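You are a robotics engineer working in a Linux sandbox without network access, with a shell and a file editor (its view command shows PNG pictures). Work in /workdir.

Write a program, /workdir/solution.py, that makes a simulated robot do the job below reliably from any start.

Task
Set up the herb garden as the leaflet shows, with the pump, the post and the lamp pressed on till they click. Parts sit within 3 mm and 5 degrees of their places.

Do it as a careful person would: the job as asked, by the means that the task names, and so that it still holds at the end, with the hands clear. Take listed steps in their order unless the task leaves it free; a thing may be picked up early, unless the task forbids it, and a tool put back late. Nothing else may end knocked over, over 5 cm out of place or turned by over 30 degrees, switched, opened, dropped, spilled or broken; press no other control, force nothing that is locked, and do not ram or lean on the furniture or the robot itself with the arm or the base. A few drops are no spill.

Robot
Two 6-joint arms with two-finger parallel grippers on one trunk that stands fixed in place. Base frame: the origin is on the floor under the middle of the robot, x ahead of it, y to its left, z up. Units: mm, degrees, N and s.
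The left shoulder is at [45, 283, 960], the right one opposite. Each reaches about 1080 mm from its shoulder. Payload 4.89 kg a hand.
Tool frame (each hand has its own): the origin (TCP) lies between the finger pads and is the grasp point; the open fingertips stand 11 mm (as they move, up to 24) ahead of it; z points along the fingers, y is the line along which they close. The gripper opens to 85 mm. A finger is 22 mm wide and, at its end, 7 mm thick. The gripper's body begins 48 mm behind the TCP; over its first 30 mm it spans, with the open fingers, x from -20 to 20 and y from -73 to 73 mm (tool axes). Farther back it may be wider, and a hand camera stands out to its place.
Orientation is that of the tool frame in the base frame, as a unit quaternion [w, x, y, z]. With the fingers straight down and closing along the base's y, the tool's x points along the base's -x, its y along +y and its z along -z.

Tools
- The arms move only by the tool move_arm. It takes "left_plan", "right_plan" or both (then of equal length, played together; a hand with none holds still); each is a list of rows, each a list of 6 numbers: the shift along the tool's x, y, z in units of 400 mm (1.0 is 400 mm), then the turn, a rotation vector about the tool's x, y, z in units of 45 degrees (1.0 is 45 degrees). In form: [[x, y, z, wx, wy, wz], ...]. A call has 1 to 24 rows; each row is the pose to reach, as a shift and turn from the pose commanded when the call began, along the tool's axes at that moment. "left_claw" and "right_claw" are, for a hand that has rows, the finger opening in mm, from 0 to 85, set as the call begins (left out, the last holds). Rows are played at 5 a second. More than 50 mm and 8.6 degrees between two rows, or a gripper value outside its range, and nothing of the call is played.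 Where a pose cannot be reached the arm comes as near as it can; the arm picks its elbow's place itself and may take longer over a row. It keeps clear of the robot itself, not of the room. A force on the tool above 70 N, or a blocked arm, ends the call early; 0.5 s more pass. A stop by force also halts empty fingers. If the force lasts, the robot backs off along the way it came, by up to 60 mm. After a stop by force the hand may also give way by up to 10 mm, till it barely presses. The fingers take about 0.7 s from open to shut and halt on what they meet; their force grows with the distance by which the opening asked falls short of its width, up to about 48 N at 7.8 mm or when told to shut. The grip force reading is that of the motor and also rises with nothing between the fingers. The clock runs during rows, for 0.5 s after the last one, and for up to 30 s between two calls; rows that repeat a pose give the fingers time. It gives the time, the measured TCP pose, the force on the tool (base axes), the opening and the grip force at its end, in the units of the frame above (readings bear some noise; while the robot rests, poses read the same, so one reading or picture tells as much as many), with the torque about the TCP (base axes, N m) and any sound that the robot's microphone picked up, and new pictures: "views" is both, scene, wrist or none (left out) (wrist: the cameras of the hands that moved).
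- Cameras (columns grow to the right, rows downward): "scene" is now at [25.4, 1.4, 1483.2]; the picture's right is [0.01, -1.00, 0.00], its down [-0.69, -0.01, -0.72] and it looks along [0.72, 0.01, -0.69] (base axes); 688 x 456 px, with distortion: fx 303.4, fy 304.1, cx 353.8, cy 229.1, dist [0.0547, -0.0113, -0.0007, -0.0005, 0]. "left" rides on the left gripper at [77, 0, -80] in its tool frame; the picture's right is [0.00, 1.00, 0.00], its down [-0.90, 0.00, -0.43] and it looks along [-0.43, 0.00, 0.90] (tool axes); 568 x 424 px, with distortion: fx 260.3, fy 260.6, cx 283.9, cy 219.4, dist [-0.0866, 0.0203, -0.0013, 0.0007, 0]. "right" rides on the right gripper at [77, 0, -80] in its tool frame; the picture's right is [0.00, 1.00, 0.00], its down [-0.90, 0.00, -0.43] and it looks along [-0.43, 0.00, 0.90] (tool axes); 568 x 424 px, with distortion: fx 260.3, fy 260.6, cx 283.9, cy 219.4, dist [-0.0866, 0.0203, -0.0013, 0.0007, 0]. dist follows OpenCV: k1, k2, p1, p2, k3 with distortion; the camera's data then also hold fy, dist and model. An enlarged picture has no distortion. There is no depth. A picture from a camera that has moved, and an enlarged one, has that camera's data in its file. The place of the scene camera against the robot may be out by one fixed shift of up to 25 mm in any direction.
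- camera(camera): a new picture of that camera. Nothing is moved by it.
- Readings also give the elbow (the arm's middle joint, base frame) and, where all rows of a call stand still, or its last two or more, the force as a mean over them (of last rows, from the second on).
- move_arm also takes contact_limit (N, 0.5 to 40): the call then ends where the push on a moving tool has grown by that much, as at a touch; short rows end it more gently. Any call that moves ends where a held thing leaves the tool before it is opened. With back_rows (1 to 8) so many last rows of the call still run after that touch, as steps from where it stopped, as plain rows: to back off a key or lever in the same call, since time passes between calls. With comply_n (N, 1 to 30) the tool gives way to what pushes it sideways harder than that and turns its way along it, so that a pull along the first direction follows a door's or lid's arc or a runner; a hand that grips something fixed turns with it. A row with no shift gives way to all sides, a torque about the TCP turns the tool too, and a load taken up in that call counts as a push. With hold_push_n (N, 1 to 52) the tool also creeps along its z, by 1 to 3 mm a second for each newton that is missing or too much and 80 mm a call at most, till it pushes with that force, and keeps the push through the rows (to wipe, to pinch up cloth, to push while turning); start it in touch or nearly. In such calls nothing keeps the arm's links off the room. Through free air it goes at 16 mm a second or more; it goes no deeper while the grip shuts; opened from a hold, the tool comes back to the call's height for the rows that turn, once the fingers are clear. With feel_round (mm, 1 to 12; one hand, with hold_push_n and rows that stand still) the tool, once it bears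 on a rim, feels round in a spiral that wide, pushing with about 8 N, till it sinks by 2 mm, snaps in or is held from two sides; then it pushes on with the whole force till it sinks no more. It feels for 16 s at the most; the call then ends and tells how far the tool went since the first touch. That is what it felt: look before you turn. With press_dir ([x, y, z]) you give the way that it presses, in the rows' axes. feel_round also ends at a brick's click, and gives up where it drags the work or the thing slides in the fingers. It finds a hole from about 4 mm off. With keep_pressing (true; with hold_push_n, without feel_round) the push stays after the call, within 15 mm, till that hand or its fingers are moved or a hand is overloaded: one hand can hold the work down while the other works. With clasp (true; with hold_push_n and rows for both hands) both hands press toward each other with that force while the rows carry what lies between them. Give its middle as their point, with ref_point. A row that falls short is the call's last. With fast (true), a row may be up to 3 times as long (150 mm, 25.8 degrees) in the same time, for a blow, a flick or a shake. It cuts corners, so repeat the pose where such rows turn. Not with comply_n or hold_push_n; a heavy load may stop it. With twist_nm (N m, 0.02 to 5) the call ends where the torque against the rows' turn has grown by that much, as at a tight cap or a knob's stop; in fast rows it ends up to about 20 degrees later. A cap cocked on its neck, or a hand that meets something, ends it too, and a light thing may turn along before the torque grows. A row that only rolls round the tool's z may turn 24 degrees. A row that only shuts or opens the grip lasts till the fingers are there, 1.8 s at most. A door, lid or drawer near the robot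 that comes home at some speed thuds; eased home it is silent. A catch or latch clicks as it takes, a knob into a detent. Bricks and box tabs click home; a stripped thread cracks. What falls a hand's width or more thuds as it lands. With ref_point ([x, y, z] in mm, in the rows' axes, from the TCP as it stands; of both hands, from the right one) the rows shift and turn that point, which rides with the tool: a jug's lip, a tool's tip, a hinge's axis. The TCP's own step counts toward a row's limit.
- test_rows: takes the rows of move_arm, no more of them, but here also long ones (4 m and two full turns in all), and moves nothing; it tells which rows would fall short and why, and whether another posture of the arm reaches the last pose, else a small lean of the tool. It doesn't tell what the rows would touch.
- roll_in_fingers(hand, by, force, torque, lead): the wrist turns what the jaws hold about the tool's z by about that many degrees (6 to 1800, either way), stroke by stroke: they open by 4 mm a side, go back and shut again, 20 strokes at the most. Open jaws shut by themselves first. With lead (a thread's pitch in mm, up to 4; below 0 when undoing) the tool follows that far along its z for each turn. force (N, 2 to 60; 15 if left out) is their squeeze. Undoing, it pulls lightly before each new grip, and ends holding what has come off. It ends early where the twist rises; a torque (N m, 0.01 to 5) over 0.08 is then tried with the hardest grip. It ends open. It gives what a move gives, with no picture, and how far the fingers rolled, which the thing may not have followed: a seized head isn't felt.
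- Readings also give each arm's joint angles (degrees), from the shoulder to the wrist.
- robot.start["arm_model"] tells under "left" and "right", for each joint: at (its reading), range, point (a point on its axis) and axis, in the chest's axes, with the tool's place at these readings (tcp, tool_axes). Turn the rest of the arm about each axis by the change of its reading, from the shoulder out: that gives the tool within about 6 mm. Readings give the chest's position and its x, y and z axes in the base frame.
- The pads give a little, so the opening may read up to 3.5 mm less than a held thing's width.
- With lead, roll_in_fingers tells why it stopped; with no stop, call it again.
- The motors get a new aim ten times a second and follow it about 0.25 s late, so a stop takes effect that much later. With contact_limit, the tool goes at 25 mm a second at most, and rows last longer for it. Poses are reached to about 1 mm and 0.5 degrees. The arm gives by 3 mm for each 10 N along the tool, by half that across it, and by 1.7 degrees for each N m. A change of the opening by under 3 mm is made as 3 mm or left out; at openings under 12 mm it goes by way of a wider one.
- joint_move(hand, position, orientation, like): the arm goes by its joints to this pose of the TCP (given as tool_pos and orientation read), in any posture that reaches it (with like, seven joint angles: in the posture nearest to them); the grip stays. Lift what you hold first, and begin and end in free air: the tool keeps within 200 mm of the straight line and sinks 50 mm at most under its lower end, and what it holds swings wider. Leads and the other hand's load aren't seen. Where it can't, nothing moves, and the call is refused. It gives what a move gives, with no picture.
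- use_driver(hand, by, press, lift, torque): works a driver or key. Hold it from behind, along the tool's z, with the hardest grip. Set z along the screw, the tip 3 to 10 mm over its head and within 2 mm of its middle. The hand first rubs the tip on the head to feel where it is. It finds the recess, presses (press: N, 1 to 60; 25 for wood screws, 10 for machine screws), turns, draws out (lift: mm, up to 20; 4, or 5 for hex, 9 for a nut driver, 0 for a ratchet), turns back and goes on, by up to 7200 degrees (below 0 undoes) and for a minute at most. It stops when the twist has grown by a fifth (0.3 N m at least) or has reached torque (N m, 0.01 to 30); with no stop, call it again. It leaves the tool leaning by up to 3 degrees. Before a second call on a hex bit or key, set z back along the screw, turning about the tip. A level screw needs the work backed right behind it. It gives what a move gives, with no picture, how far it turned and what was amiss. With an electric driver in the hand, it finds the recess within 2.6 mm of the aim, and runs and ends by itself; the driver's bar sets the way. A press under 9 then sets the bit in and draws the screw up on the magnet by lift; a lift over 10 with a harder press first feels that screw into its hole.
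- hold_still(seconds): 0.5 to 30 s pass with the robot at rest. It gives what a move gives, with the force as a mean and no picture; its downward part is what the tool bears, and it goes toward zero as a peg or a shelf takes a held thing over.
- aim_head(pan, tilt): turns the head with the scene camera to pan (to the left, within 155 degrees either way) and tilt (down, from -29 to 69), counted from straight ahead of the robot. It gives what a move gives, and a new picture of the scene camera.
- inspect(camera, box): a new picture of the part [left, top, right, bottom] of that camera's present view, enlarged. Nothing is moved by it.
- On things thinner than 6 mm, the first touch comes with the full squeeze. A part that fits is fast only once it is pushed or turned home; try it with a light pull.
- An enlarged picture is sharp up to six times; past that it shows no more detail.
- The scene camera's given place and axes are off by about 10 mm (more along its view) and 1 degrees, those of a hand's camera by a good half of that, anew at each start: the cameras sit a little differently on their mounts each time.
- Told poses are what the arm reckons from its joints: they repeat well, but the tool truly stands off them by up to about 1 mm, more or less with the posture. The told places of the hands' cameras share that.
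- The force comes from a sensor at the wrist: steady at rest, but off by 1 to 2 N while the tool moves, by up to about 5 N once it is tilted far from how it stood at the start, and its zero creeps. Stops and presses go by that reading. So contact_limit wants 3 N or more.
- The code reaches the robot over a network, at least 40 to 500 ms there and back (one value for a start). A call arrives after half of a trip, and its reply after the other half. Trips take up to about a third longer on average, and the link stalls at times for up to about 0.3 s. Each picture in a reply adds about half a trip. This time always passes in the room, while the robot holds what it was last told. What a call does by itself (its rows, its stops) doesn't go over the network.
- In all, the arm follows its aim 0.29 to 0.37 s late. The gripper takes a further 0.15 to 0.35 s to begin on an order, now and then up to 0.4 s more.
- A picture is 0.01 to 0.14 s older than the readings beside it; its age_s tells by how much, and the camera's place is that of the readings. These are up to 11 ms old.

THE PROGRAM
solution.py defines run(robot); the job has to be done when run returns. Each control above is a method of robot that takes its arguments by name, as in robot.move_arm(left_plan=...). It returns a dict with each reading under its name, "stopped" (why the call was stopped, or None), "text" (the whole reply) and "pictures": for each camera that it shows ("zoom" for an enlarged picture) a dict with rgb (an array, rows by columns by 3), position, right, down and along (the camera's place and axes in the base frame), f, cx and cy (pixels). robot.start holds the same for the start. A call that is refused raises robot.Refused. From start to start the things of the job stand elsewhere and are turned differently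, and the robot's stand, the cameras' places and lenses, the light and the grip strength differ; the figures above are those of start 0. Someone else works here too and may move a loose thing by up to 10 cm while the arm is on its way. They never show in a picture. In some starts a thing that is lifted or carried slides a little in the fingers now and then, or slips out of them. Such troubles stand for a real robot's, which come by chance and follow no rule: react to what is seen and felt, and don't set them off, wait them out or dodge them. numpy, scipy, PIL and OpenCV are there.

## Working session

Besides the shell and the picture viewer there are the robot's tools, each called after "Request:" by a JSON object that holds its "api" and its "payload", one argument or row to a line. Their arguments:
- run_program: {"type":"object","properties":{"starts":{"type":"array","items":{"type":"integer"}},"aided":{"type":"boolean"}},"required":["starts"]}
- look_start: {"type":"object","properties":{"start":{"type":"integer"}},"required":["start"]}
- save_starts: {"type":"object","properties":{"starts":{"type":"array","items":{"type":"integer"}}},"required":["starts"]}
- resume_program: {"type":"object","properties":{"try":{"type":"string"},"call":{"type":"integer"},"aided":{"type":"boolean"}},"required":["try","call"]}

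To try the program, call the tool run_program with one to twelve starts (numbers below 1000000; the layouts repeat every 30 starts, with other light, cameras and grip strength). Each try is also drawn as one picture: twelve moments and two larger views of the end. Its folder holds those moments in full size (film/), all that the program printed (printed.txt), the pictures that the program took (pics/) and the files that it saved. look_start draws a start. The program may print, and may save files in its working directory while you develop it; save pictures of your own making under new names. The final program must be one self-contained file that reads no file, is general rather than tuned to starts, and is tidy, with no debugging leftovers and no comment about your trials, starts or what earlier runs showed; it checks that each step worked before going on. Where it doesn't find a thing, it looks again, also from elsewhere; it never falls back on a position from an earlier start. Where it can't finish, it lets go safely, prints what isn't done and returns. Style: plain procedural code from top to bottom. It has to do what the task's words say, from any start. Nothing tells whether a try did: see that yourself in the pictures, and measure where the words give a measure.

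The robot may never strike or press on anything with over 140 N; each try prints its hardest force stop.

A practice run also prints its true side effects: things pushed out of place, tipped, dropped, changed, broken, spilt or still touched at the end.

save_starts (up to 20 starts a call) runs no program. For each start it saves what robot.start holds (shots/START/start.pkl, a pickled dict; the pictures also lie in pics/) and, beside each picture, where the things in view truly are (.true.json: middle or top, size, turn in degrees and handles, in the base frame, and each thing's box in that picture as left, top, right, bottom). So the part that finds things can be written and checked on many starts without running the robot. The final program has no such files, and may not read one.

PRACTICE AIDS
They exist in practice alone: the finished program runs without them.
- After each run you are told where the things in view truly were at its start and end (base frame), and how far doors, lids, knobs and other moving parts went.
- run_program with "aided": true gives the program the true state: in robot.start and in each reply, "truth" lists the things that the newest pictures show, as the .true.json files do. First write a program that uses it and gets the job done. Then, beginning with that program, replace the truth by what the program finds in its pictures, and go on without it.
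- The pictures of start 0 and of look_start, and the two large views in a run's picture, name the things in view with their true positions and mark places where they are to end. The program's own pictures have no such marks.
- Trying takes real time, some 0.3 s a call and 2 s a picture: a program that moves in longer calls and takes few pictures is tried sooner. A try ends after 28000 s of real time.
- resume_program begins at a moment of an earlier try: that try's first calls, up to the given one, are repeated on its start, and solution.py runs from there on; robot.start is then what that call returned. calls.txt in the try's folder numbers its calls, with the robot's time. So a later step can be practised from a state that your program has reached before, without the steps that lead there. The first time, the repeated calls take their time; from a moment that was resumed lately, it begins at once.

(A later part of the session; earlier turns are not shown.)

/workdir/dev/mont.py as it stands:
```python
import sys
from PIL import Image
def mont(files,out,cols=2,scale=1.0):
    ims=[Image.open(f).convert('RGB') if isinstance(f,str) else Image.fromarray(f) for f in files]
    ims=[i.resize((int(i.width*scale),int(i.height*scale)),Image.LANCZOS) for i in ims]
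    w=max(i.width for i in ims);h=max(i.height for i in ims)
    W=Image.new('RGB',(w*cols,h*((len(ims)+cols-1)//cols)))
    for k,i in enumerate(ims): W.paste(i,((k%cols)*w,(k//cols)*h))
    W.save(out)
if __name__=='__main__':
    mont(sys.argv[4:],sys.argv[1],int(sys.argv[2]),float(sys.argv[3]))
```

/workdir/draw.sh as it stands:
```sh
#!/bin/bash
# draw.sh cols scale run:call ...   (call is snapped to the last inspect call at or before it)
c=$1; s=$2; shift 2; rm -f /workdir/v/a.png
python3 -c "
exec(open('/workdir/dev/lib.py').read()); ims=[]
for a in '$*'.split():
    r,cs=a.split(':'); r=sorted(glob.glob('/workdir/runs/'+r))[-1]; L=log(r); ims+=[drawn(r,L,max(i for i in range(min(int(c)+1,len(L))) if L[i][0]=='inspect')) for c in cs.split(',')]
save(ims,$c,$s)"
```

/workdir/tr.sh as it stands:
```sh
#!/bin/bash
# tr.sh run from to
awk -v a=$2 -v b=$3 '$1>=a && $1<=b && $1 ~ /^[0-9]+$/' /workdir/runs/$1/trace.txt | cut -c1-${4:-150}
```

```bash
cd /workdir; cat src/b_camera.py src/c_fit.py; cat src/e_find.py
```

```text
# ---------------------------------------------------------------- cameras and edge fitting

DRAWN_MOUNT = shift(77, 0, -80) @ turn('y', -25.5) @ turn('z', 90)
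# Slack of a fit: how far a pose may move along and about its own axes.
FREE, FIXED = 50, .001
LEVELLED, LYING, TUMBLED = (FREE, FREE, 1, .1, .1, FREE), (FREE, FREE, 2, 1, 1, FREE), (FREE, FREE, FREE, 8, 8, 8)
# Reaches of a fit: the pixels within which edges are sought, round by round.
ROUGH, CLOSE = (9, 7, 5, 4, 3, 2, 1.5), (12, 8, 5, 3, 2, 1.5)


def camera(picture):
    return picture['tool'] @ MOUNT[picture['hand']]


def project(picture, points):
    d = apply(inv(camera(picture)), points)
    return (d[..., :2] / np.maximum(d[..., 2:], 1) * picture['f'] + picture['centre']).astype('f4')


def sample(image, pixels):
    """Image values at any array of pixel positions; NaN outside the image."""
    rows = pixels.reshape(-1, 2)
    padded = np.resize(rows, (len(rows) // 1024 + 1, 1024, 2)).astype('f4')
    values = cv2.remap(image, padded, None, cv2.INTER_LINEAR, borderValue=(np.nan,) * 4)
    return values.reshape((-1,) + image.shape[2:])[:len(rows)].reshape(pixels.shape[:-1] + image.shape[2:])


def pixels_of(rgb):
    """The parts of a picture that depend on its pixels."""
    return {'rgb': rgb, 'soft': cv2.GaussianBlur(np.sqrt(rgb + 4), (0, 0), .8), 'maps': {}}


def prepared(hand, shot):
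    return dict(pixels_of(shot['rgb'].astype('f4')), hand=hand, tool=tool(hand), f=shot['f'], centre=np.array([shot['cx'], shot['cy']]))


def coarser(picture, target, pixels):
    """The picture reduced so that a millimetre at the target spans no more than some pixels."""
    k = min(pixels * norm(camera(picture)[:3, 3] - target) / picture['f'], 1)
    rgb = cv2.resize(picture['rgb'], None, fx=k, fy=k, interpolation=cv2.INTER_AREA)
    return dict(picture, **pixels_of(rgb), f=picture['f'] * k, centre=(picture['centre'] + .5) * k - .5)


def blanked(picture, bodies):
    """The picture without the pixels that some convex bodies (arrays of points) cover."""
    cover = np.zeros(picture['rgb'].shape[:2], 'u1')
    for points in bodies:
        points = points[apply(inv(camera(picture)), points)[:, 2] > 10]
        if len(points) > 2:
            cv2.fillConvexPoly(cover, cv2.convexHull(project(picture, points).astype('i4')), 1)
    blank = np.where(cv2.dilate(cover, np.ones((5, 5))) > 0, np.nan, 1).astype('f4')[..., None]
    return dict(picture, rgb=picture['rgb'] * blank, soft=picture['soft'] * blank, maps={})


def finger_bodies(T, width):
    tip, y = fingertip(width), width / 2
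    corners = np.array([(11, y, tip - 3), (7, y, tip - 1), (11, y + 7, tip - 3), (11, y, tip - 38), (8, y + 14, tip - 21),
                        (14, y + 20, tip - 45), (18, y + 24, tip - 60), (14, y, tip - 60)])
    return [apply(T, np.vstack([corners * (1, side, 1), corners * (-1, side, 1)])) for side in (1, -1)]


def without(picture, things):
    return blanked(picture, [body for thing in things for body in bodies_of(thing['kind'], thing['pose'])])


def unhidden(picture, thing):
    """The picture without whatever stands between the camera and a round part."""
    points = bodies_of(thing['kind'], thing['pose'])[0][::4]
    rays = points[:, None] + unit(camera(picture)[:3, 3] - points)[:, None] * np.arange(2, 220, 2.5)[:, None]
    hiding = [body for other in THINGS if other is not thing and other['kind'] != 'corner'
              for box, body in zip(solids_of(other['kind'], other['pose']), bodies_of(other['kind'], other['pose']))
              if body[:, 2].max() > middle_of(thing['kind'], thing['pose'])[2] + 5 and gaps(rays, [box]).min() < 0]
    return blanked(picture, hiding)


def without_load(picture):
    load = HELD.get(picture['hand'])
    return blanked(picture, bodies_of(load['kind'], picture['tool'] @ load['pose'])) if load else picture


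def snap(hand, target, span, fingers=False):
    """An enlarged picture from a hand's camera that covers span mm around the target."""
    lens = NOW['robot'].start['pictures'][hand]
    size = np.array(lens['rgb'].shape[1::-1], float)
    d = apply(inv(tool(hand) @ MOUNT[hand]), target)
    half = size / 2 * np.clip(span / d[2] * lens['f'] / size[0], 1 / 6, 1)
    middle = np.clip(d[:2] / d[2] * lens['f'] + [lens['cx'], lens['cy']], half, size - half)
    box = [int(round(v)) for v in np.r_[middle - half, middle + half]]
    picture = prepared(hand, act('inspect', camera=hand, box=box)['pictures']['zoom'])
    return picture if fingers else blanked(picture, finger_bodies(tool(hand), opening(hand)))


def aimed(target, distance, orientation):
    """The tool pose from which the camera sees the target clear of the fingers."""
    seen = apply(DRAWN_MOUNT @ turn('x', 12), (0, 0, distance))
    return pose(target) @ orientation @ pose(-seen)


def look(hand, target, distance, span, count, earlier=()):
    """Pictures of a target from reachable, unobstructed viewpoints that differ from each other and earlier ones."""
    leans = [np.eye(4)] + [turn('z', a) @ turn('y', b) @ turn('z', -a) for a in range(0, 360, 45) for b in (14, 28, 42)]
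    poses = np.array([aimed(target, distance * k, lean @ pointing_down(yaw))
                      for k in (1, 1.3) for lean in leans for yaw in range(0, 360, 30)])
    poses = poses[reachable(hand, poses, 5, 150)]
    solids = surroundings(hand)
    poses = poses[clearance(hand, poses, np.vstack([gripper_balls(85), load_balls(hand)]), solids + [CLUTTER]) > 15]
    if not len(poses):
        raise RuntimeError('the %s camera cannot get a view' % hand)
    eyes = (poses @ DRAWN_MOUNT)[:, :3, 3]
    sight = gaps(target + unit(eyes - target)[:, None] * np.arange(60, 200, 15)[:, None], solids).min(1)
    merit = np.minimum(sight, 25) - .05 * norm(eyes - target, axis=1) - np.maximum(angle_between(eyes - target, UP) - 28, 0)
    pictures = []
    for _ in range(count):
        novelty = np.full(len(poses), 55.)
        for other in list(earlier) + pictures:
            apart = angle_between(eyes - target, camera(other)[:3, 3] - target)
            novelty = np.minimum(novelty, apart + .2 * angle_between(poses[:, :3, 0], other['tool'][:3, 0]))
        spins = wrist_spin(hand, np.vstack([poses, [tool(hand)]]))
        effort = .03 * np.abs(spins[:-1] - spins[-1]) + .01 * norm(poses[:, :3, 3] - tool(hand)[:3, 3], axis=1)
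        travel(hand, poses[np.argmax(merit + novelty - effort)], None if hand in HELD else 85)
        pictures.append(without_load(snap(hand, target, span)))
    return pictures


# ---------------------------------------------------------------- outlines: rows of (point, tangent) in a thing's frame

def line(start, end, step=5):
    start, end = np.array(start, float), np.array(end, float)
    count = max(2, int(norm(end - start) / step))
    return np.c_[start + (np.arange(count)[:, None] + .5) / count * (end - start), np.tile(unit(end - start), (count, 1))]


def ring(centre, radius, count=20):
    angle = (np.arange(count) + .5) * 2 * np.pi / count
    outward = np.c_[np.cos(angle), np.sin(angle), 0 * angle]
    return np.c_[centre + radius * outward, np.cross(UP, outward)]


def frame(centre, a, b, radius=0, step=5):
    """A level rectangle with half sides a and b and rounded corners."""
    rows = [line((radius - a, s * b, 0), (a - radius, s * b, 0), step) for s in (1, -1)]
    rows += [line((s * a, radius - b, 0), (s * a, b - radius, 0), step) for s in (1, -1)]
    if radius:
        corners = ring(0, radius, 16)
        corners[:, :2] += np.sign(corners[:, :2]) * [a - radius, b - radius]
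        rows.append(corners)
    return np.vstack(rows) + np.r_[centre, 0, 0, 0]


FINGER = np.vstack([line(a, b, 1.5) for a, b in [
    ((-10.4, 42.8, -25.7), (-10.4, 42.8, -1.7)), ((7.6, 42.35, 9.3), (-2.4, 42.35, 9.3)), ((11.6, 44, 6.8), (11.6, 48, 6.8)),
    ((11.6, 49.2, 4.3), (11.6, 49.2, -1.7)), ((7.6, 56.15, -13.7), (7.6, 56.15, -24.7)),
    ((-10.4, 43.3, -27.2), (-10.4, 44.7, -27.2))]])
FINGERS = np.vstack([FINGER, FINGER * [1, -1, 1, 1, -1, 1]])


def nearest_edges(picture, T, rows, reach):
    """For each outline row: its normal in the picture, the pixels along it to a clear edge, and that edge's weight."""
    pixels = project(picture, apply(T, rows[:, :3]))
    along = unit(project(picture, apply(T, rows[:, :3] + rows[:, 3:] / 2)) - pixels)
    facing = norm(np.cross(rows[:, 3:], unit(apply(inv(T), camera(picture)[:3, 3]) - rows[:, :3])), axis=1)
    normals = along[:, ::-1] * [1, -1]
    steps = np.arange(-np.ceil(reach) - 1, np.ceil(reach) + 1.1, .5)
    spots = pixels[:, None] + steps[:, None] * normals[:, None]
    profile = sum(sample(picture['soft'], spots + k * along[:, None]) for k in (-1.5, 0, 1.5)) / 3
    slope = norm(profile[:, 2:] - profile[:, :-2], axis=2)
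    seen = facing * np.isfinite(slope[:, slope.shape[1] // 2])
    slope = np.nan_to_num(slope, nan=99)
    before, middle, after = slope[:, :-2], slope[:, 1:-1], slope[:, 2:]
    merit = np.sqrt(middle) * (middle > before) * (middle >= after) * (middle < 99) * np.exp(-.5 * (steps[2:-2] / reach) ** 2)
    best = np.arange(len(rows)), merit.argmax(1)
    offsets = steps[2:-2][best[1]] + .25 * (before - after)[best] / np.minimum((before - 2 * middle + after)[best], -1e-6)
    return normals, offsets, seen * (merit[best] > 0) * np.clip((middle[best] - .08) / .3, 0, 1), seen


def edge_equations(picture, T, rows, reach):
    """Weighted linear equations for a small shift and turn of a thing in its own frame."""
    normals, offsets, weights, _ = nearest_edges(picture, T, rows, reach)
    relative = inv(camera(picture)) @ T
    d = apply(relative, rows[:, :3])
    pull = picture['f'] / d[:, 2:] * np.c_[normals, -(normals * d[:, :2]).sum(1) / d[:, 2]] @ relative[:3, :3]
    return np.c_[pull, np.radians(np.cross(rows[:, :3], pull))], offsets, weights


def robust_step(matrix, offsets, weights, slack, so_far, reach):
    """Solve edge equations, with less and less regard for the edges that do not agree."""
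    prior, step = 1 / np.square(slack), 0 * so_far
    for scale in reach * np.array([1, .6, .4, .3, .3]):
        weighted = matrix.T * weights / (1 + ((offsets - matrix @ step) / scale) ** 2) / 4
        step = np.linalg.solve(weighted @ matrix + np.diag(prior), weighted @ offsets - prior * so_far)
    return step


def motion(step):
    return pose(step[:3], Rotation.from_rotvec(step[3:], degrees=True).as_matrix())


def refine(pictures, T, outline, slack, reaches=(6, 4, 3, 2, 1.5)):
    """Fit a pose to the edges in the pictures."""
    total = np.zeros(6)
    for reach in reaches:
        parts = [edge_equations(p, T, outline(apply(inv(T), camera(p)[:3, 3])), reach) for p in pictures]
        step = robust_step(*(np.concatenate(column) for column in zip(*parts)), slack, total, reach)
        total += step
        T = T @ motion(step)
    return T


def support(pictures, T, outline):
    """The share of an outline that lies on clear edges."""
    hits, total = 0, 1e-9
    for p in pictures:
        _, offsets, weights, seen = nearest_edges(p, T, outline(apply(inv(T), camera(p)[:3, 3])), 1.5)
        hits, total = hits + (weights * np.exp(-.5 * offsets ** 2)).sum(), total + seen.sum()
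    return hits / max(total, 20)


def match_fingers(picture):
    """Find where the camera sits on its mount from the look of the open fingers."""
    hand = picture['hand']
    MOUNT[hand] = DRAWN_MOUNT
    view = apply(inv(DRAWN_MOUNT), FINGERS[:, :3])
    inner = apply(inv(DRAWN_MOUNT), np.where(FINGERS[:, 1:2] > 0, 1, -1) * [0, 47, 0] + [2, 0, -10])
    inward = np.cross(view, FINGERS[:, 3:] @ DRAWN_MOUNT[:3, :3])
    inward = unit(inward * (inward * (inner - view)).sum(1, keepdims=True))
    moves = grid(np.arange(-18, 18.1), np.arange(-18, 18.1), np.arange(-18, 18.1, 3))
    light = np.minimum(picture['soft'].mean(2), 9)
    outside, inside = (sample(light, project(picture, apply(camera(picture), view + k * inward - moves[:, None])))
                       for k in (-1.2, 1.2))
    MOUNT[hand] = DRAWN_MOUNT @ pose(moves[np.argmax(np.nan_to_num(outside - inside).mean(1))])
    seen = refine([picture], picture['tool'], lambda eye: FINGERS, [FREE] * 3 + [2] * 3, (6, 4, 3, 2, 2))
    MOUNT[hand] = inv(seen) @ camera(picture)
    return support([picture], picture['tool'], lambda eye: FINGERS)

# ---------------------------------------------------------------- finding things

def ramp(values, low, high):
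    return np.clip((values - low) / (high - low), 0, 1)


def learn_colours(pictures):
    """Take the bare table's colour as the reference for a camera."""
    logs = np.log(np.concatenate([p['rgb'][::4, ::4].reshape(-1, 3) for p in pictures]) + 6)
    logs = logs[logs[:, 0] - logs[:, 2] > .2]
    wood = np.median(logs[logs.mean(1) > np.median(logs.mean(1))], 0)
    WOOD[pictures[0]['hand']] = wood - wood.mean()


def likeness(picture, kind):
    """For each pixel, from 0 to 1, how well its colour suits a kind of thing."""
    if not picture['maps']:
        r, g, b = np.moveaxis(cv2.GaussianBlur(np.log(picture['rgb'] + 6), (0, 0), 1) - WOOD[picture['hand']], 2, 0)
        blue, green, light = b - r, g - (r + b) / 2, (r + g + b) / 3
        light = light - np.nanpercentile(np.r_[light[::4, ::4].ravel(), 0], 75)
        grey = ramp(blue, .65, .5) * ramp(green, .16, .08)
        maps = {'green': ramp(green, .07, .18) * ramp(green + .45 * blue, .1, .2),
                'yellow': ramp(blue, -.12, -.3) * ramp(green + .25 * blue, -.03, .03) * ramp(green + .45 * blue, .2, .1),
                'plug': ramp(light, -.75, -1.1) * ramp(blue, .05, -.05) * ramp(green, .1, .03),
                'dome': grey * ramp(blue + 3.9 * green, .05, .13) * ramp(blue, -.05, .03) * ramp(light, -1.2, -.8),
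                'cap': ramp(blue, .6, 1),
                'pump': np.maximum(ramp(blue, .5, .8), ramp(blue, 0, .12) * ramp(light, -.55, -.85)) * ramp(green, .1, .03),
                'post': ramp(blue, -.4, -.7) * ramp(green + .25 * blue, -.05, -.15),
                'lamp': grey * ramp(blue, .06, .14) * ramp(light, -.3, -.05),
                'leaflet': ramp(blue, .1, .2) * ramp(light, -1.1, -.7),
                'table': ramp(blue, .2, .12) * ramp(light, -1.2, -.8)}
        deck = np.isnan(without(picture, known('deck'))['rgb'][..., 0]) & np.isfinite(green)
        if deck.any():      # against the deck, a dome shows only by a tinge of green
            maps['dome'][deck] *= ramp(green[deck] - np.percentile(green[deck], 30), .012, .026)
        picture['maps'] = {name: values.astype('f4') for name, values in maps.items()}
    return picture['maps'][kind]


def scan(layer, template, attitudes, low, high, cell):
    """Slide a template over an area in each attitude. Returns the locally best poses and their scores, best first.

    layer(points) rates a level grid of points; template(attitude) gives points and their weights.
    """
    templates = [template(A) for A in attitudes]
    edge = int(max(np.abs(points[:, :2]).max() for points, _ in templates) / cell) + 2
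    nx, ny = ((np.array(high) - low) / cell).astype(int) + 1
    floor = grid(np.arange(-edge, nx + edge), np.arange(-edge, ny + edge), [0]).reshape(nx + 2 * edge, -1, 3) * cell + [*low, 0]
    layers, best, which = {}, np.full((nx, ny), -9.), np.zeros((nx, ny), int)
    for k, (points, weights) in enumerate(templates):
        total = 0
        for (i, j, z), weight in zip(np.round(points / [cell, cell, 4]).astype(int) + [edge, edge, 0], weights.tolist()):
            if z not in layers:
                layers[z] = layer(floor + 4 * z * UP)
            total = total + weight * layers[z][i:i + nx, j:j + ny]
        which[total.real > best] = k
        best = np.maximum(best, total.real)
    peaks = np.argwhere(best == ndimage.maximum_filter(best, int(24 / cell) | 1))
    peaks = sorted(peaks.tolist(), key=lambda p: -best[p[0], p[1]])[:30]
    return [(shift(low[0] + i * cell, low[1] + j * cell, 0) @ attitudes[which[i, j]], best[i, j]) for i, j in peaks]


def votes(pictures, kind, least=1.3):
    """A layer function: how well the pictures, of which there should be at least so many, agree that points have a kind's colour."""
    def layer(points):
        values = np.array([sample(likeness(p, kind), project(p, points)) for p in pictures])
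        return ((np.nansum(values, 0) / np.maximum(np.isfinite(values).sum(0), min(len(pictures), least))) ** 2).astype('f4')
    return layer


def densest(pictures, kind, low, high, top):
    """The point over an area, and under a height, about which the pictures agree most on the colour of a kind."""
    axes = [np.arange(a, b, 3) for a, b in zip((*low, TABLE - 6), (*high, top))]
    points = grid(*axes)
    agreement = votes(pictures, kind, 2.3)(points).reshape([len(axis) for axis in axes])
    return points[ndimage.gaussian_filter(agreement, 2.5, mode='constant').argmax()]


def attitudes_about(point, step):
    """Poses at a point whose z axes point every way, about step degrees apart."""
    angles = [(yaw, tilt) for tilt in np.arange(0, 180.1, step)
              for yaw in np.linspace(0, 360, int(360 / step * np.sin(np.radians(tilt))) + 1, endpoint=False)]
    return np.array([pose(point, axes) for axes in Rotation.from_euler('ZY', angles, degrees=True).as_matrix()])


def region(inside, outside):
    weights = np.r_[np.full(len(inside), 1 / len(inside)), np.full(len(outside), -1 / len(outside))]
    return lambda A: (apply(A, np.vstack([inside[:, :3], outside[:, :3]])), weights)


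def find_flat(pictures, kind, low, high, level=None):
    """The pose of the tank, deck, rack or card, from the directions of edges in the plane of its top."""
    def layer(points):
        total = 0
        for p in pictures:
            view = cv2.GaussianBlur(sample(p['soft'], project(p, points)), (0, 0), .6)
            slope = np.nan_to_num(np.gradient(view, axis=0) + 1j * np.gradient(view, axis=1))
            double = (slope ** 2).sum(2)
            total = total + double / (np.abs(double) + .04)
        return ndimage.gaussian_filter(total / len(pictures), .7).astype('c8')

    def template(A):
        rows = FLAT[kind][::2]
        tangents = rows[:, 3:] @ A[:3, :3].T
        return apply(A, rows[:, :3]), -(tangents[:, 0] - 1j * tangents[:, 1]) ** 2 / len(rows)

    found = scan(layer, template, [flat((level or LEVEL[kind]) * UP, yaw) for yaw in range(0, 360, 3)], low, high, 3)
    starts = [T @ turn('z', angle) for T, _ in found[:3] for angle in (0, 180)]
    return best_fit(pictures, kind, starts, LYING if kind == 'deck' else LEVELLED)


def best_fit(pictures, kind, starts, slack, reaches=(6, 4, 3, 2, 1.5)):
    fits = [refine(pictures, T, outline_of(kind), slack, reaches) for T in starts]
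    scores = [support(pictures, T, outline_of(kind)) for T in fits]
    return fits[np.argmax(scores)], max(scores)


def find_lamp(pictures, low, high):
    """The lamp, either way up, on the table, the card or the garden."""
    inside = np.vstack([grid(range(-110, 111, 20), (-14, 14), [-4]), grid((-7, 7), (38, 53, 68, 83), [-4])])
    outside = np.vstack([grid(range(-110, 111, 20), [-37], [-8]), grid((-105, -80, -55, -32, 32, 55, 80, 105), [37], [-8]),
                         grid((-131, 131), (-12, 12), [-8]), grid((-30, 30), (55, 70, 85), [-8])])
    rests = [(744, 0), (752, 15), (761, 8), (772, 0)]
    if known('deck', fitted=True):
        rests += [(z, tilt) for z in (850, 878) for tilt in (-12, 0, 12)]
    attitudes = [flat(z * UP, yaw) @ turn('x', tilt) for yaw in range(0, 360, 4) for z, tilt in rests]
    T = scan(votes(pictures, 'lamp'), region(inside, outside), attitudes, low, high, 4)[0][0]
    starts = [flat((*T[:2, 3], z), yaw_of(T)) @ turn('x', tilt) @ turn('y', roll)
              for z, tilt in rests if abs(z - T[2, 3]) < 40 for roll in (-6, 0, 6)]
    T, score = best_fit(pictures, 'lamp', starts, TUMBLED, ROUGH)
    face = apply(T, grid(range(-100, 101), range(-15, 16), [0]))
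    if np.nanmean([sample(likeness(p, 'cap'), project(p, face)) for p in pictures]) > .015:     # its blue lights show
        return best_fit(pictures, 'lamp', [start @ OVERTURNED for start in starts], TUMBLED, ROUGH)
    return T, score


def find_post(pictures, low, high):
    """The post: in its holder, or in any attitude with its orange top at the likeliest point."""
    poses = attitudes_about(densest(pictures, 'post', low, high, 1010), 2) @ shift(0, 0, -190)
    poses = poses[poses[:, 2, 3] > TABLE - 12]
    shafts = poses[:, None, :3, 3] + np.arange(8, 171, 9)[:, None] * poses[:, None, :3, 2]
    ridge = 0
    for p in pictures:
        across = unit(np.cross(poses[:, None, :3, 2], camera(p)[:3, 3] - shafts))
        left, middle, right = (sample(p['soft'], project(p, shafts + k * across)) for k in (-14, 0, 14))
        ridge += np.nan_to_num(np.minimum(norm(middle - left, axis=2), norm(middle - right, axis=2)).clip(max=2), nan=.5).mean(1)
    starts = [where('rack') @ HOLDER]
    for k in range(6):
        best = poses[ridge.argmax() if k else 0]      # the first one stands upright
        starts += [best @ turn('z', roll) for roll in range(0, 180, 30)]
        ridge[angle_between(poses[:, :3, 2], best[:3, 2]) < 5] = 0
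    return best_fit(pictures, 'post', starts, (8, 8, 8, 3, 3, 15), ROUGH)


def find_leaflet(pictures, low, high):
    inside, outside = (frame((148, 0, 0), 148 + k, 210 + k, 0, 35) for k in (-7, 9))
    attitudes = [flat((TABLE + 3) * UP, yaw) @ turn('y', -62) for yaw in range(-45, 46, 3)]
    return scan(votes(pictures, 'leaflet'), region(inside, outside), attitudes, low, high, 6)[0]


def find_corner(pictures):
    """The front right corner of the table."""
    bare = votes(pictures, 'table')(grid(range(450, 1000, 5), range(-750, 250, 5), [TABLE]).reshape(110, 200, 3)) > .3
    front = 450 + 5 * np.argmax(bare[:, 70:].mean(1) > .3)
    return shift(front, -750 + 5 * np.argmax(bare[50:].mean(0) > .3), TABLE)


def levels_at(spot):
    """The heights at which a small part near a spot may rest."""
    levels, covered = [], False
    for thing in known(*TOPS):
        T, top = thing['pose'], TOPS[thing['kind']]
        beyond = (np.abs(apply(inv(T), (*spot, T[2, 3]))[:2]) - top[:2]).max()
        levels += [round(T[2, 3] + top[2])] * bool(beyond < 15)
        covered = covered or beyond < -25
    seat = apply(where('tank'), PLACE['pump'])
    levels += [round(seat[2] + 3)] * bool(norm(spot - seat[:2]) < 30)
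    return sorted(levels + [TABLE] * (not covered))


def attitudes_of(kind, level):
    """The ways in which a round part can rest on a level, in groups; each has its middle over the origin."""
    height = size_of(kind)[1]
    tilt = {'green': 81.4, 'yellow': 81.4, 'plug': 87, 'cap': 101}.get(kind, 90)
    axle = max(r * np.sin(np.radians(tilt)) - (z - height / 2) * np.cos(np.radians(tilt)) for r, z in PROFILE[kind])
    ways = [(0, height / 2), (180, height / 2), (tilt, axle)]
    if abs(level - LEVEL['rack']) < 4 and kind not in ('dome', 'pump'):
        ways += [(0, height / 2 - 13)]
    if level == TABLE and kind == 'pump':
        ways += [(68, 27), (114, 27)]
    return [[flat((level + z) * UP, yaw) @ turn('y', tilt) @ shift(0, 0, -height / 2)
             for yaw in range(0, 360, 15 if tilt % 180 else 360)] for tilt, z in ways]


def contrast(pictures, kind, T):
    """How much more the colour of a kind shows just inside a round part's outline than around it."""
    hull, total = bodies_of(kind, T)[0], np.zeros(4)
    for p in pictures:
        corners = cv2.convexHull(project(p, hull))[:, 0]
        lengths = np.r_[0, np.cumsum(norm(corners - np.roll(corners, -1, 0), axis=1))]
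        border = np.transpose([np.interp(np.linspace(0, lengths[-1], 41), lengths, np.r_[c, c[0]]) for c in corners.T])
        outward = unit(np.diff(border, axis=0))[:, ::-1] * [1, -1] * p['f'] / norm(camera(p)[:3, 3] - T[:3, 3])
        inner, outer = (sample(likeness(p, kind), (border[1:] + border[:-1]) / 2 + k * outward) for k in (-3.5, 3))
        total += [np.nansum(inner), np.isfinite(inner).sum(), np.nansum(outer), np.isfinite(outer).sum()]
    return total[0] / max(total[1], 30) - total[2] / max(total[3], 30)


def belief(pictures, kind, T):
    return (support(pictures, T, outline_of(kind)) + contrast(pictures, kind, T)) / 2


def in_garden(T):
    return (np.abs(apply(inv(where('tank')), T[:3, 3]) + 20 * UP) < (135, 65, 80)).all()


def settle(pictures, kind, T, reaches=(4, 3, 2, 1.5)):
    """Fit a round part that stands or lies near a pose; in the garden it may be perched on something."""
    slack = (2, 4, 4, 8, 4) if abs(T[2, 2]) < .95 else (4, 4, 3, 3, 3) if in_garden(T) else (4, 4, 1, .5, .5)
    return refine(pictures, T, outline_of(kind), (*slack, FIXED), reaches)


def find_perched(pictures, kind, low, high):
    """The likeliest round part in an area, at any height and in any attitude, and the belief in it."""
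    height = size_of(kind)[1]
    centre = densest(pictures, kind, low, high, 900)
    starts = [T @ shift(0, 0, -height * share) for T in attitudes_about(centre, 22.5) for share in (.35, .5, .65)]
    starts.sort(key=lambda T: -contrast(pictures, kind, T))
    fits = [refine(pictures, T, outline_of(kind), (8, 8, 8, 15, 15, FIXED), ROUGH) for T in starts[:16]]
    return max(((T, belief(pictures, kind, T)) for T in fits), key=lambda fit: fit[1])


def find_round(pictures, kind, low, high, count):
    """The likeliest parts of a round kind in an area, as (pose, belief), best first."""
    radius, height = size_of(kind)
    inside = np.vstack([ring((0, 0, z), np.interp(z, *np.transpose(PROFILE[kind])[::-1]) - 4, 6)
                        for z in np.linspace(5, height - 5, 4)])
    outside = np.vstack([ring((0, 0, z), radius + 6, 10) for z in (4, height / 2, height - 4)]
                        + [ring((0, 0, z), radius / 2, 3) for z in (-7, height + 7)])
    layer, template = votes(pictures, kind), region(inside, outside)
    levels = {level for spot in grid(*np.linspace(low, high, 7).T) for level in levels_at(spot)}
    attitudes = [A for level in levels for group in attitudes_of(kind, level) for A in group[::2]]
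    found = []
    for rough, score in scan(layer, template, attitudes, low, high, 2.5)[:2 * count + 2]:
        spot = middle_of(kind, rough)[:2]
        if score < .1:
            break
        starts = [scan(layer, template, half, spot - 16, spot + 16, 2)[0][0] for level in levels_at(spot)
                  for group in attitudes_of(kind, level) for half in (group[:12], group[12:]) if half]
        fits = [settle(pictures, kind, T) for T in starts]
        best = middle_of(kind, max(fits, key=lambda T: belief(pictures, kind, T)))
        fits += [settle(pictures, kind, shift(*best[:2], T[2, 3])) for T in starts if T[2, 2] > .99]
        beliefs = [belief(pictures, kind, T) + .04 * (T[2, 2] > .95) for T in fits]
        found.append((settle(pictures, kind, fits[np.argmax(beliefs)]), max(beliefs)))
    found.sort(key=lambda fit: -fit[1])
    return [(T, score) for k, (T, score) in enumerate(found)
            if all(norm(middle_of(kind, T) - middle_of(kind, U)) > 1.8 * radius for U, _ in found[:k])]
```

```bash
cd /workdir; cat dev/lib.py dev/rec.py; ./tr.sh 033_start122 455 530 170
```

```text
import sys,glob,pickle,os,time; sys.path.insert(0,'/workdir/dev')
from PIL import Image
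from mont import mont
for f in sorted(glob.glob('/workdir/src/*.py')): exec(compile(open(f).read(),f,'exec'))
np.set_printoptions(precision=2,suppress=True,linewidth=170)
NOW['missed']=[]
def log(run):
    out=[]
    with open(run+'/log.pkl','rb') as f:
        while True:
            try: out.append(pickle.load(f))
            except EOFError: return [out[0]]*out[0][2].get('first',0)+out
def pic(run,L,i):
    n,kw,d=L[i]; p=dict(d['pictures']['zoom']); p['rgb']=np.array(Image.open(run+'/'+p['file']))
    NOW.update(d['state']); q=prepared(kw['camera'],p); q['told']=pose(p['position'],np.c_[p['right'],p['down'],p['along']])@inv(DRAWN_MOUNT); q['call']=i; q['state']=d['state']; return q
def pics(run):
    L=log(run); return [pic(run,L,i) for i,(n,kw,d) in enumerate(L) if n=='inspect' and kw['camera']!='scene']
def truths(run):
    seen={}
    for n,kw,d in log(run):
        for t in d.get('truth') or []: seen[(t['name'],tuple(t['centre']))]=t
    return list(seen.values())
def u8(p): return np.clip(p['rgb'],0,255).astype('u1')
def dots(im,p,P,col=(255,0,255),k=1):
    for u,v in (project(p,P)+.5)*k-.5:
        if abs(u)<1e4 and abs(v)<1e4: cv2.circle(im,(int(u*8),int(v*8)),5,col,-1,cv2.LINE_AA,3)
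    return im
RUNS={s:'/workdir/runs/%03d_start%d'%(14 if s==0 else 15 if s<=10 else 16 if s<=20 else 17,s) for s in range(30)}
TR=pickle.load(open('/workdir/dev/truth.pkl','rb'))
def tr(s,name): return [t for t in TR[s] if name in t['name']]
def vec(D): return np.r_[D[:3,3],Rotation.from_matrix(D[:3,:3]).as_rotvec(degrees=True)]
def mv(h): return vec(inv(DRAWN_MOUNT)@MOUNT[h])
def plane(p,T,w,h,res=2,g=20):
    u,v=np.meshgrid(np.arange(-w*res,w*res+1)/res,-np.arange(-h*res,h*res+1)/res)
    im=np.nan_to_num(sample(p['rgb'],project(p,apply(T,np.stack([u,v,0*u],-1))))).astype('u1'); o=im.copy()
    if not g: return im
    for a in range(-(w//g)*g,w+1,g):
        cv2.line(o,(int((a+w)*res),0),(int((a+w)*res),9999),(255,0,255) if a==0 else (0,255,255),1); cv2.putText(im,str(a),(int((a+w)*res)+1,10),0,.33,(255,0,0))
    for a in range(-(h//g)*g,h+1,g):
        cv2.line(o,(0,int((h-a)*res)),(9999,int((h-a)*res)),(255,0,255) if a==0 else (0,255,255),1); cv2.putText(im,str(a),(0,int((h-a)*res)-1),0,.33,(255,0,0))
    return (.7*im+.3*o).astype('u1')
def tri(obs):
    M=0;b=0
    for p,uv in obs:
        C=camera(p); d=unit(C[:3,:3]@np.r_[(np.array(uv)-p['centre'])/p['f'],1]); N=np.eye(3)-np.outer(d,d); M=M+N; b=b+N@C[:3,3]
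    return np.linalg.solve(M,b)
def onz(p,uv,z):
    C=camera(p); d=C[:3,:3]@np.r_[(np.array(uv)-p['centre'])/p['f'],1]; return C[:3,3]+d*(z-C[2,3])/d[2]
def calib(s,P): match_fingers(P[0]); match_fingers(P[9])
def u8(p): return np.clip(np.nan_to_num(p['rgb'],nan=128),0,255).astype('u1')
def survey_data(s):
    P=pics(RUNS[s]); calib(s,P)
    return [p if i in(0,9) else blanked(p,finger_bodies(p['tool'],85)) for i,p in enumerate(P)]

def overlay(p,kind,T,span=110,size=220,extra=()):
    c=project(p,middle_of(kind,T)); k=size/(span*p['f']/norm(camera(p)[:3,3]-T[:3,3]))
    M=np.array([[k,0,size/2-k*c[0]],[0,k,size/2-k*c[1]]]); im=cv2.warpAffine(u8(p),M,(size,size),flags=cv2.INTER_CUBIC)
    for kind,T,col in [(kind,T,(255,0,255))]+list(extra):
        rows=outline_of(kind)(apply(inv(T),camera(p)[:3,3]))
        for u,v in project(p,apply(T,rows[:,:3]))@M[:,:2].T+M[:,2]:
            if abs(u)<1e4 and abs(v)<1e4: cv2.circle(im,(int(u*8),int(v*8)),5,col,-1,cv2.LINE_AA,3)
    return im

def restore(L,i):
    d=L[i][2]; m,w,t,h=d['mem']; MOUNT.update(m); WOOD.update(w); THINGS[:]=t; HELD.clear(); HELD.update(h); NOW.update(d['state'])
def shot(run,L,i):
    restore(L,i); p=pic(run,L,i); h=p['hand']; return blanked(p,finger_bodies(tool(h),opening(h)))
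def setup(s):
    W,Pa=pickle.load(open('/workdir/dev/w%d.pkl'%s,'rb')); THINGS[:]=[{'kind':k,'pose':T,'fitted':k=='tank'} for k,T in W.items()]+Pa
    for h in SIDE: NOW[h+'_tool_pos']=[490,340*SIDE[h],1090]; NOW[h+'_orientation']=[0,0,1,0]; NOW[h+'_opening']=85
def sheet(run,calls,cols=3,scale=.75,out='/workdir/v/a.png'):
    fs=[f for c in calls for f in sorted(glob.glob('%s/p%03d_*.png'%(run,c)))]
    save([cv2.putText(np.array(Image.open(f).convert('RGB')),os.path.basename(f)[1:4],(5,25),0,.8,(255,0,0),2) for f in fs],cols,scale,out)
def save(ims,cols=3,scale=1,out='/workdir/v/a.png'):
    if os.path.exists(out): os.remove(out)
    h=max(i.shape[0] for i in ims); w=max(i.shape[1] for i in ims); M=np.zeros((-(-len(ims)//cols)*h,cols*w,3),'u1')
    for k,i in enumerate(ims): M[k//cols*h:k//cols*h+i.shape[0],k%cols*w:k%cols*w+i.shape[1]]=i
    Image.fromarray(cv2.resize(M,None,fx=scale,fy=scale,interpolation=cv2.INTER_AREA)).save(out)
def drawn(run,L,i,after=True):
    restore(L,i); p=pic(run,L,i); im=u8(p); im=(255*(im/255.)**.7).astype('u1'); h=p['hand']; restore(L,min(i+after,len(L)-1))
    items=[(t['kind'],t['pose'],(255,0,255)) for t in THINGS if t['kind'] not in('corner','leaflet','card','rack')]
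    if h in HELD: items.append((HELD[h]['kind'],p['tool']@HELD[h]['pose'],(0,255,0)))
    for kind,T,col in items:
        rows=outline_of(kind)(apply(inv(T),camera(p)[:3,3])); P=apply(T,rows[:,:3]); dots(im,p,P[apply(inv(camera(p)),P)[:,2]>10],col)
    return cv2.putText(im,str(i),(5,25),0,.8,(255,0,0),2)

import pickle, time as _time, traceback
from PIL import Image
np.set_printoptions(precision=1, suppress=True, linewidth=200)
import sys, builtins
class DevStop(BaseException): pass
def print(*a, **k):
    if not k:
        e = sys.exc_info()[1]
        say('PRINT', *a)
        if e is not None and not isinstance(e, (RuntimeError, DevStop)): say(traceback.format_exc())
    builtins.print(*a, **k)
class Rec:
    def __init__(s, robot):
        s.r = robot; s.start = robot.start; s.Refused = robot.Refused; s.n = globals().get('FIRST', 0); s.last = dict(robot.start)
        s.keep('start', {}, robot.start)
    def keep(s, name, kw, r):
        d = {k: v for k, v in r.items() if k not in('pictures',)}
        d['pictures'] = {c: {a: b for a, b in p.items() if a != 'rgb'} for c, p in (r.get('pictures') or {}).items()}
        for c, p in (r.get('pictures') or {}).items():
            fn = f'p{s.n:03d}_{c}.png'; d['pictures'][c]['file'] = fn
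            Image.fromarray(p['rgb']).save(fn, compress_level=1)
        d['state'] = {k: v for k, v in {**s.last, **d}.items() if k.startswith(('left_', 'right_')) or k == 'time'}
        d['first'] = globals().get('FIRST', 0); d['mem'] = (MOUNT, WOOD, THINGS, HELD)
        with open('log.pkl', 'ab') as f: pickle.dump((name, kw, d), f)
        if (r.get('stopped') and 'as much as was asked' not in r['stopped']) or r.get('heard'): say('  !', name, 'stopped=%s' % str(r.get('stopped'))[11:60], [s.last.get(h + '_tool_pos') and np.array(r[h + '_tool_pos']) for h in SIDE if h + '_plan' in kw], 'heard=%s' % r.get('heard'))
        s.n += 1
    def __getattr__(s, name):
        f = getattr(s.r, name)
        def g(**kw):
            if s.n > LIMIT[0] or sum(TROUBLE) > LIMIT[1]: raise DevStop('dev stop')
            r = f(**kw); s.keep(name, kw, r)
            s.last.update({k: v for k, v in r.items() if k != 'pictures'})
            return r
        return g
DEPTH = [0]; LIMIT = [1100, 5]; TROUBLE = []
def say(*a):
    with open('trace.txt', 'a') as f: print('%3d %4.0f' % (getattr(NOW.get('robot'), 'n', 0), NOW.get('time', 0)), ' ' * DEPTH[0] + ' '.join(map(str, a)), file=f)
def brief(v):
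    if isinstance(v, np.ndarray) and v.shape == (4, 4): return '<%.1f %.1f %.1f y%.1f t%.1f>' % (*v[:3, 3], yaw_of(v), angle_between(v[:3, 2], UP))
    if isinstance(v, dict): return 'pic' if 'rgb' in v else v['kind'] + brief(v['pose'])
    if isinstance(v, (list, tuple)): return '[' + ' '.join(map(brief, v[:4])) + ']'
    if isinstance(v, (float, np.floating)): return '%.2f' % v
    return '' if callable(v) else str(v)
def traced(name, enter=True, extra=None):
    f = globals()[name]
    def g(*a, **k):
        if name == 'fit': TROUBLE.clear()
        if name == 'search': TROUBLE.append(1)
        if enter: say(name, *map(brief, a))
        DEPTH[0] += 1
        try: r = f(*a, **k)
        finally: DEPTH[0] -= 1
        if r is not None or extra: say('=' + name, brief(r), extra(*a) if extra else '')
        return r
    globals()[name] = g
def vec(D): return np.r_[D[:3,3],Rotation.from_matrix(D[:3,:3]).as_rotvec(degrees=True)]
def state(hand, *a): return '%s F%s w%.1f g%.0f' % (brief(tool(hand)), np.array(NOW[hand + '_wrist_force']), opening(hand), NOW[hand + '_gripper_force'])
LAST = {}
def keeping(name):
    f = globals()[name]
    def g(*a, **k):
        LAST[name] = f(*a, **k); return LAST[name]
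    globals()[name] = g
for _n in ('support', 'belief', 'best_fit', 'refine'): keeping(_n)
for _n in ('fit', 'search', 'pick', 'hand_over', 'insert', 'measure_garden', 'set_down', 'shift_tank'): traced(_n)
for _n in ('choose', 'better_place', 'meeting', 'match_fingers', 'line_up', 'well_held', 'resting_place'): traced(_n, False)
for _n in ('clasp', 'press', 'release', 'tamp'): traced(_n, False, state)
traced('find_large', False, lambda p, k, *a: '%s %s' % (k, brief(LAST['best_fit'])))
traced('list_parts', False, lambda p, k, *a: brief(known(k, fitted=False)))
traced('fit_loose', False, lambda p, t: '%s s%.2f b%.2f' % (brief(t), LAST['support'], LAST.get('belief', 0)))
traced('fit_garden', False, lambda *a: '%s s%.2f' % (brief(where('tank')), LAST['support']))
traced('fit_seat', False, lambda *a: brief(LAST['best_fit']))
traced('lower', False, state)
traced('deck_sits', False, lambda *a: brief(LAST['best_fit']))
traced('fit_load', False, lambda p, *a: brief(HELD[p['hand']]))
keeping('sits')
traced('sits', False, lambda h, k, hole: 's%.2f %s' % (LAST['support'], vec(inv(place_of(k, hole)) @ LAST['refine'])))
_run = run
def run(robot):
    try: _run(Rec(robot))
    except DevStop: print('dev stop')
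    print('cpu %.0f' % _time.process_time())
457 1186   =fit_loose False cap<930.3 -136.1 729.7 y0.0 t0.1> s0.02 b0.01
457 1186  =pick False 
457 1186  search right cap [ 930.3 -136.1  743.5]
464 1200   =list_parts None [cap<1000.7 -121.3 748.0 y-164.6 t101.8>]
464 1200  =choose [right cap<1000.7 -121.3 748.0 y-164.6 t101.8>] 
464 1200  pick right cap<1000.7 -121.3 748.0 y-164.6 t101.8> <877.4 -19.9 817.8 y9.5 t0.0>
469 1214   =fit_loose True cap<1000.1 -120.5 749.2 y-161.2 t105.0> s0.62 b0.78
469 1214  PRINT Trying again, as there is no room to take the cap
469 1214  search right cap [ 942.3 -135.7  877.5]
475 1227   =list_parts None [cap<1000.6 -121.7 747.3 y-133.0 t99.5>]
475 1227  =choose [right cap<1000.6 -121.7 747.3 y-133.0 t99.5>] 
475 1227  pick right cap<1000.6 -121.7 747.3 y-133.0 t99.5> <877.4 -19.9 817.8 y9.5 t0.0>
479 1234   =fit_loose True cap<1001.0 -120.9 747.5 y-135.9 t102.3> s0.66 b0.79
482 1241   =fit_loose True cap<1001.1 -121.1 747.6 y-136.0 t102.5> s0.64 b0.78
485 1247  =pick False 
485 1247  search right cap [1011.7 -113.9  745. ]
492 1262   =list_parts None [cap<1000.7 -121.3 747.4 y-135.1 t102.0>]
492 1262  =choose [right cap<1000.7 -121.3 747.4 y-135.1 t102.0>] 
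492 1262  pick right cap<1000.7 -121.3 747.4 y-135.1 t102.0> <877.4 -19.9 817.8 y9.5 t0.0>
497 1276   =fit_loose True cap<1000.8 -121.3 748.5 y-136.3 t103.6> s0.63 b0.79
501 1288   =fit_loose True cap<1000.8 -120.9 748.2 y-136.4 t103.6> s0.67 b0.82
504 1294  =pick False 
504 1294  search right cap [1011.9 -113.8  744.5]
512 1309   =list_parts None [cap<1000.2 -120.7 747.3 y-165.1 t100.3>]
512 1309  =choose [right cap<1000.2 -120.7 747.3 y-165.1 t100.3>] 
512 1309  pick right cap<1000.2 -120.7 747.3 y-165.1 t100.3> <877.4 -19.9 817.8 y9.5 t0.0>
516 1315   =fit_loose True cap<1000.8 -121.0 747.9 y-162.2 t102.4> s0.67 b0.79
516 1315  PRINT Trying again, as there is no room to take the cap
516 1315  search right cap [904.3  -8.1 904.4]
523 1330   =list_parts None [cap<1001.2 -121.5 746.5 y-163.2 t102.7>]
523 1330  =choose [right cap<1001.2 -121.5 746.5 y-163.2 t102.7>] 
523 1330  pick right cap<1001.2 -121.5 746.5 y-163.2 t102.7> <877.4 -19.9 817.8 y9.5 t0.0>
528 1344   =fit_loose True cap<1000.9 -121.2 748.2 y-161.3 t104.4> s0.58 b0.77
528 1344  PRINT Trying again, as there is no room to take the cap
528 1344  search right cap [ 941.1 -136.3  875.2]
528 1344 PRINT dev stop
528 1344 PRINT cpu 98
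```

```bash
cd /workdir; ./draw.sh 3 0.6 033_start122:458,460,462,466,468,478; ./tr.sh 033_start122 479 486 170; grep -n "cap" runs/033_start122/printed.txt | head; ls runs/033_start122 | grep -v '^p[0-9]' ; cat st.sh
```

```text
479 1234   =fit_loose True cap<1001.0 -120.9 747.5 y-135.9 t102.3> s0.66 b0.79
482 1241   =fit_loose True cap<1001.1 -121.1 747.6 y-136.0 t102.5> s0.64 b0.78
485 1247  =pick False 
485 1247  search right cap [1011.7 -113.9  745. ]
5:Trying again, as there is no room to take the cap
6:Trying again, as there is no room to take the cap
7:Trying again, as there is no room to take the cap
calls.txt
film
film.png
log.pkl
pics
printed.txt
solution.py
trace.txt
#!/bin/bash
# st.sh runglob : stop heights of every lowering, per run
for r in /workdir/runs/$1; do echo -n "${r##*/}: "; awk '/ fit /{k=$4} /=lower/{t=$9; sub(/>/,"",t); sub(/t/,"",t); if(k!="green"&&k!="yellow"&&k!="plug"|| $4>(k=="plug"?12:4.5)) printf "%s%.1f/%.0f ", substr(k,1,2), $4, 180-t} /  set_down/{printf "SD "} / search /{printf "S "} /=pick False/{printf "P! "} /=sits None/{printf "sits! "} /=tamp False/{printf "tamp! "} /slipped/{printf "SLIP "}' $r/trace.txt; echo; done
```

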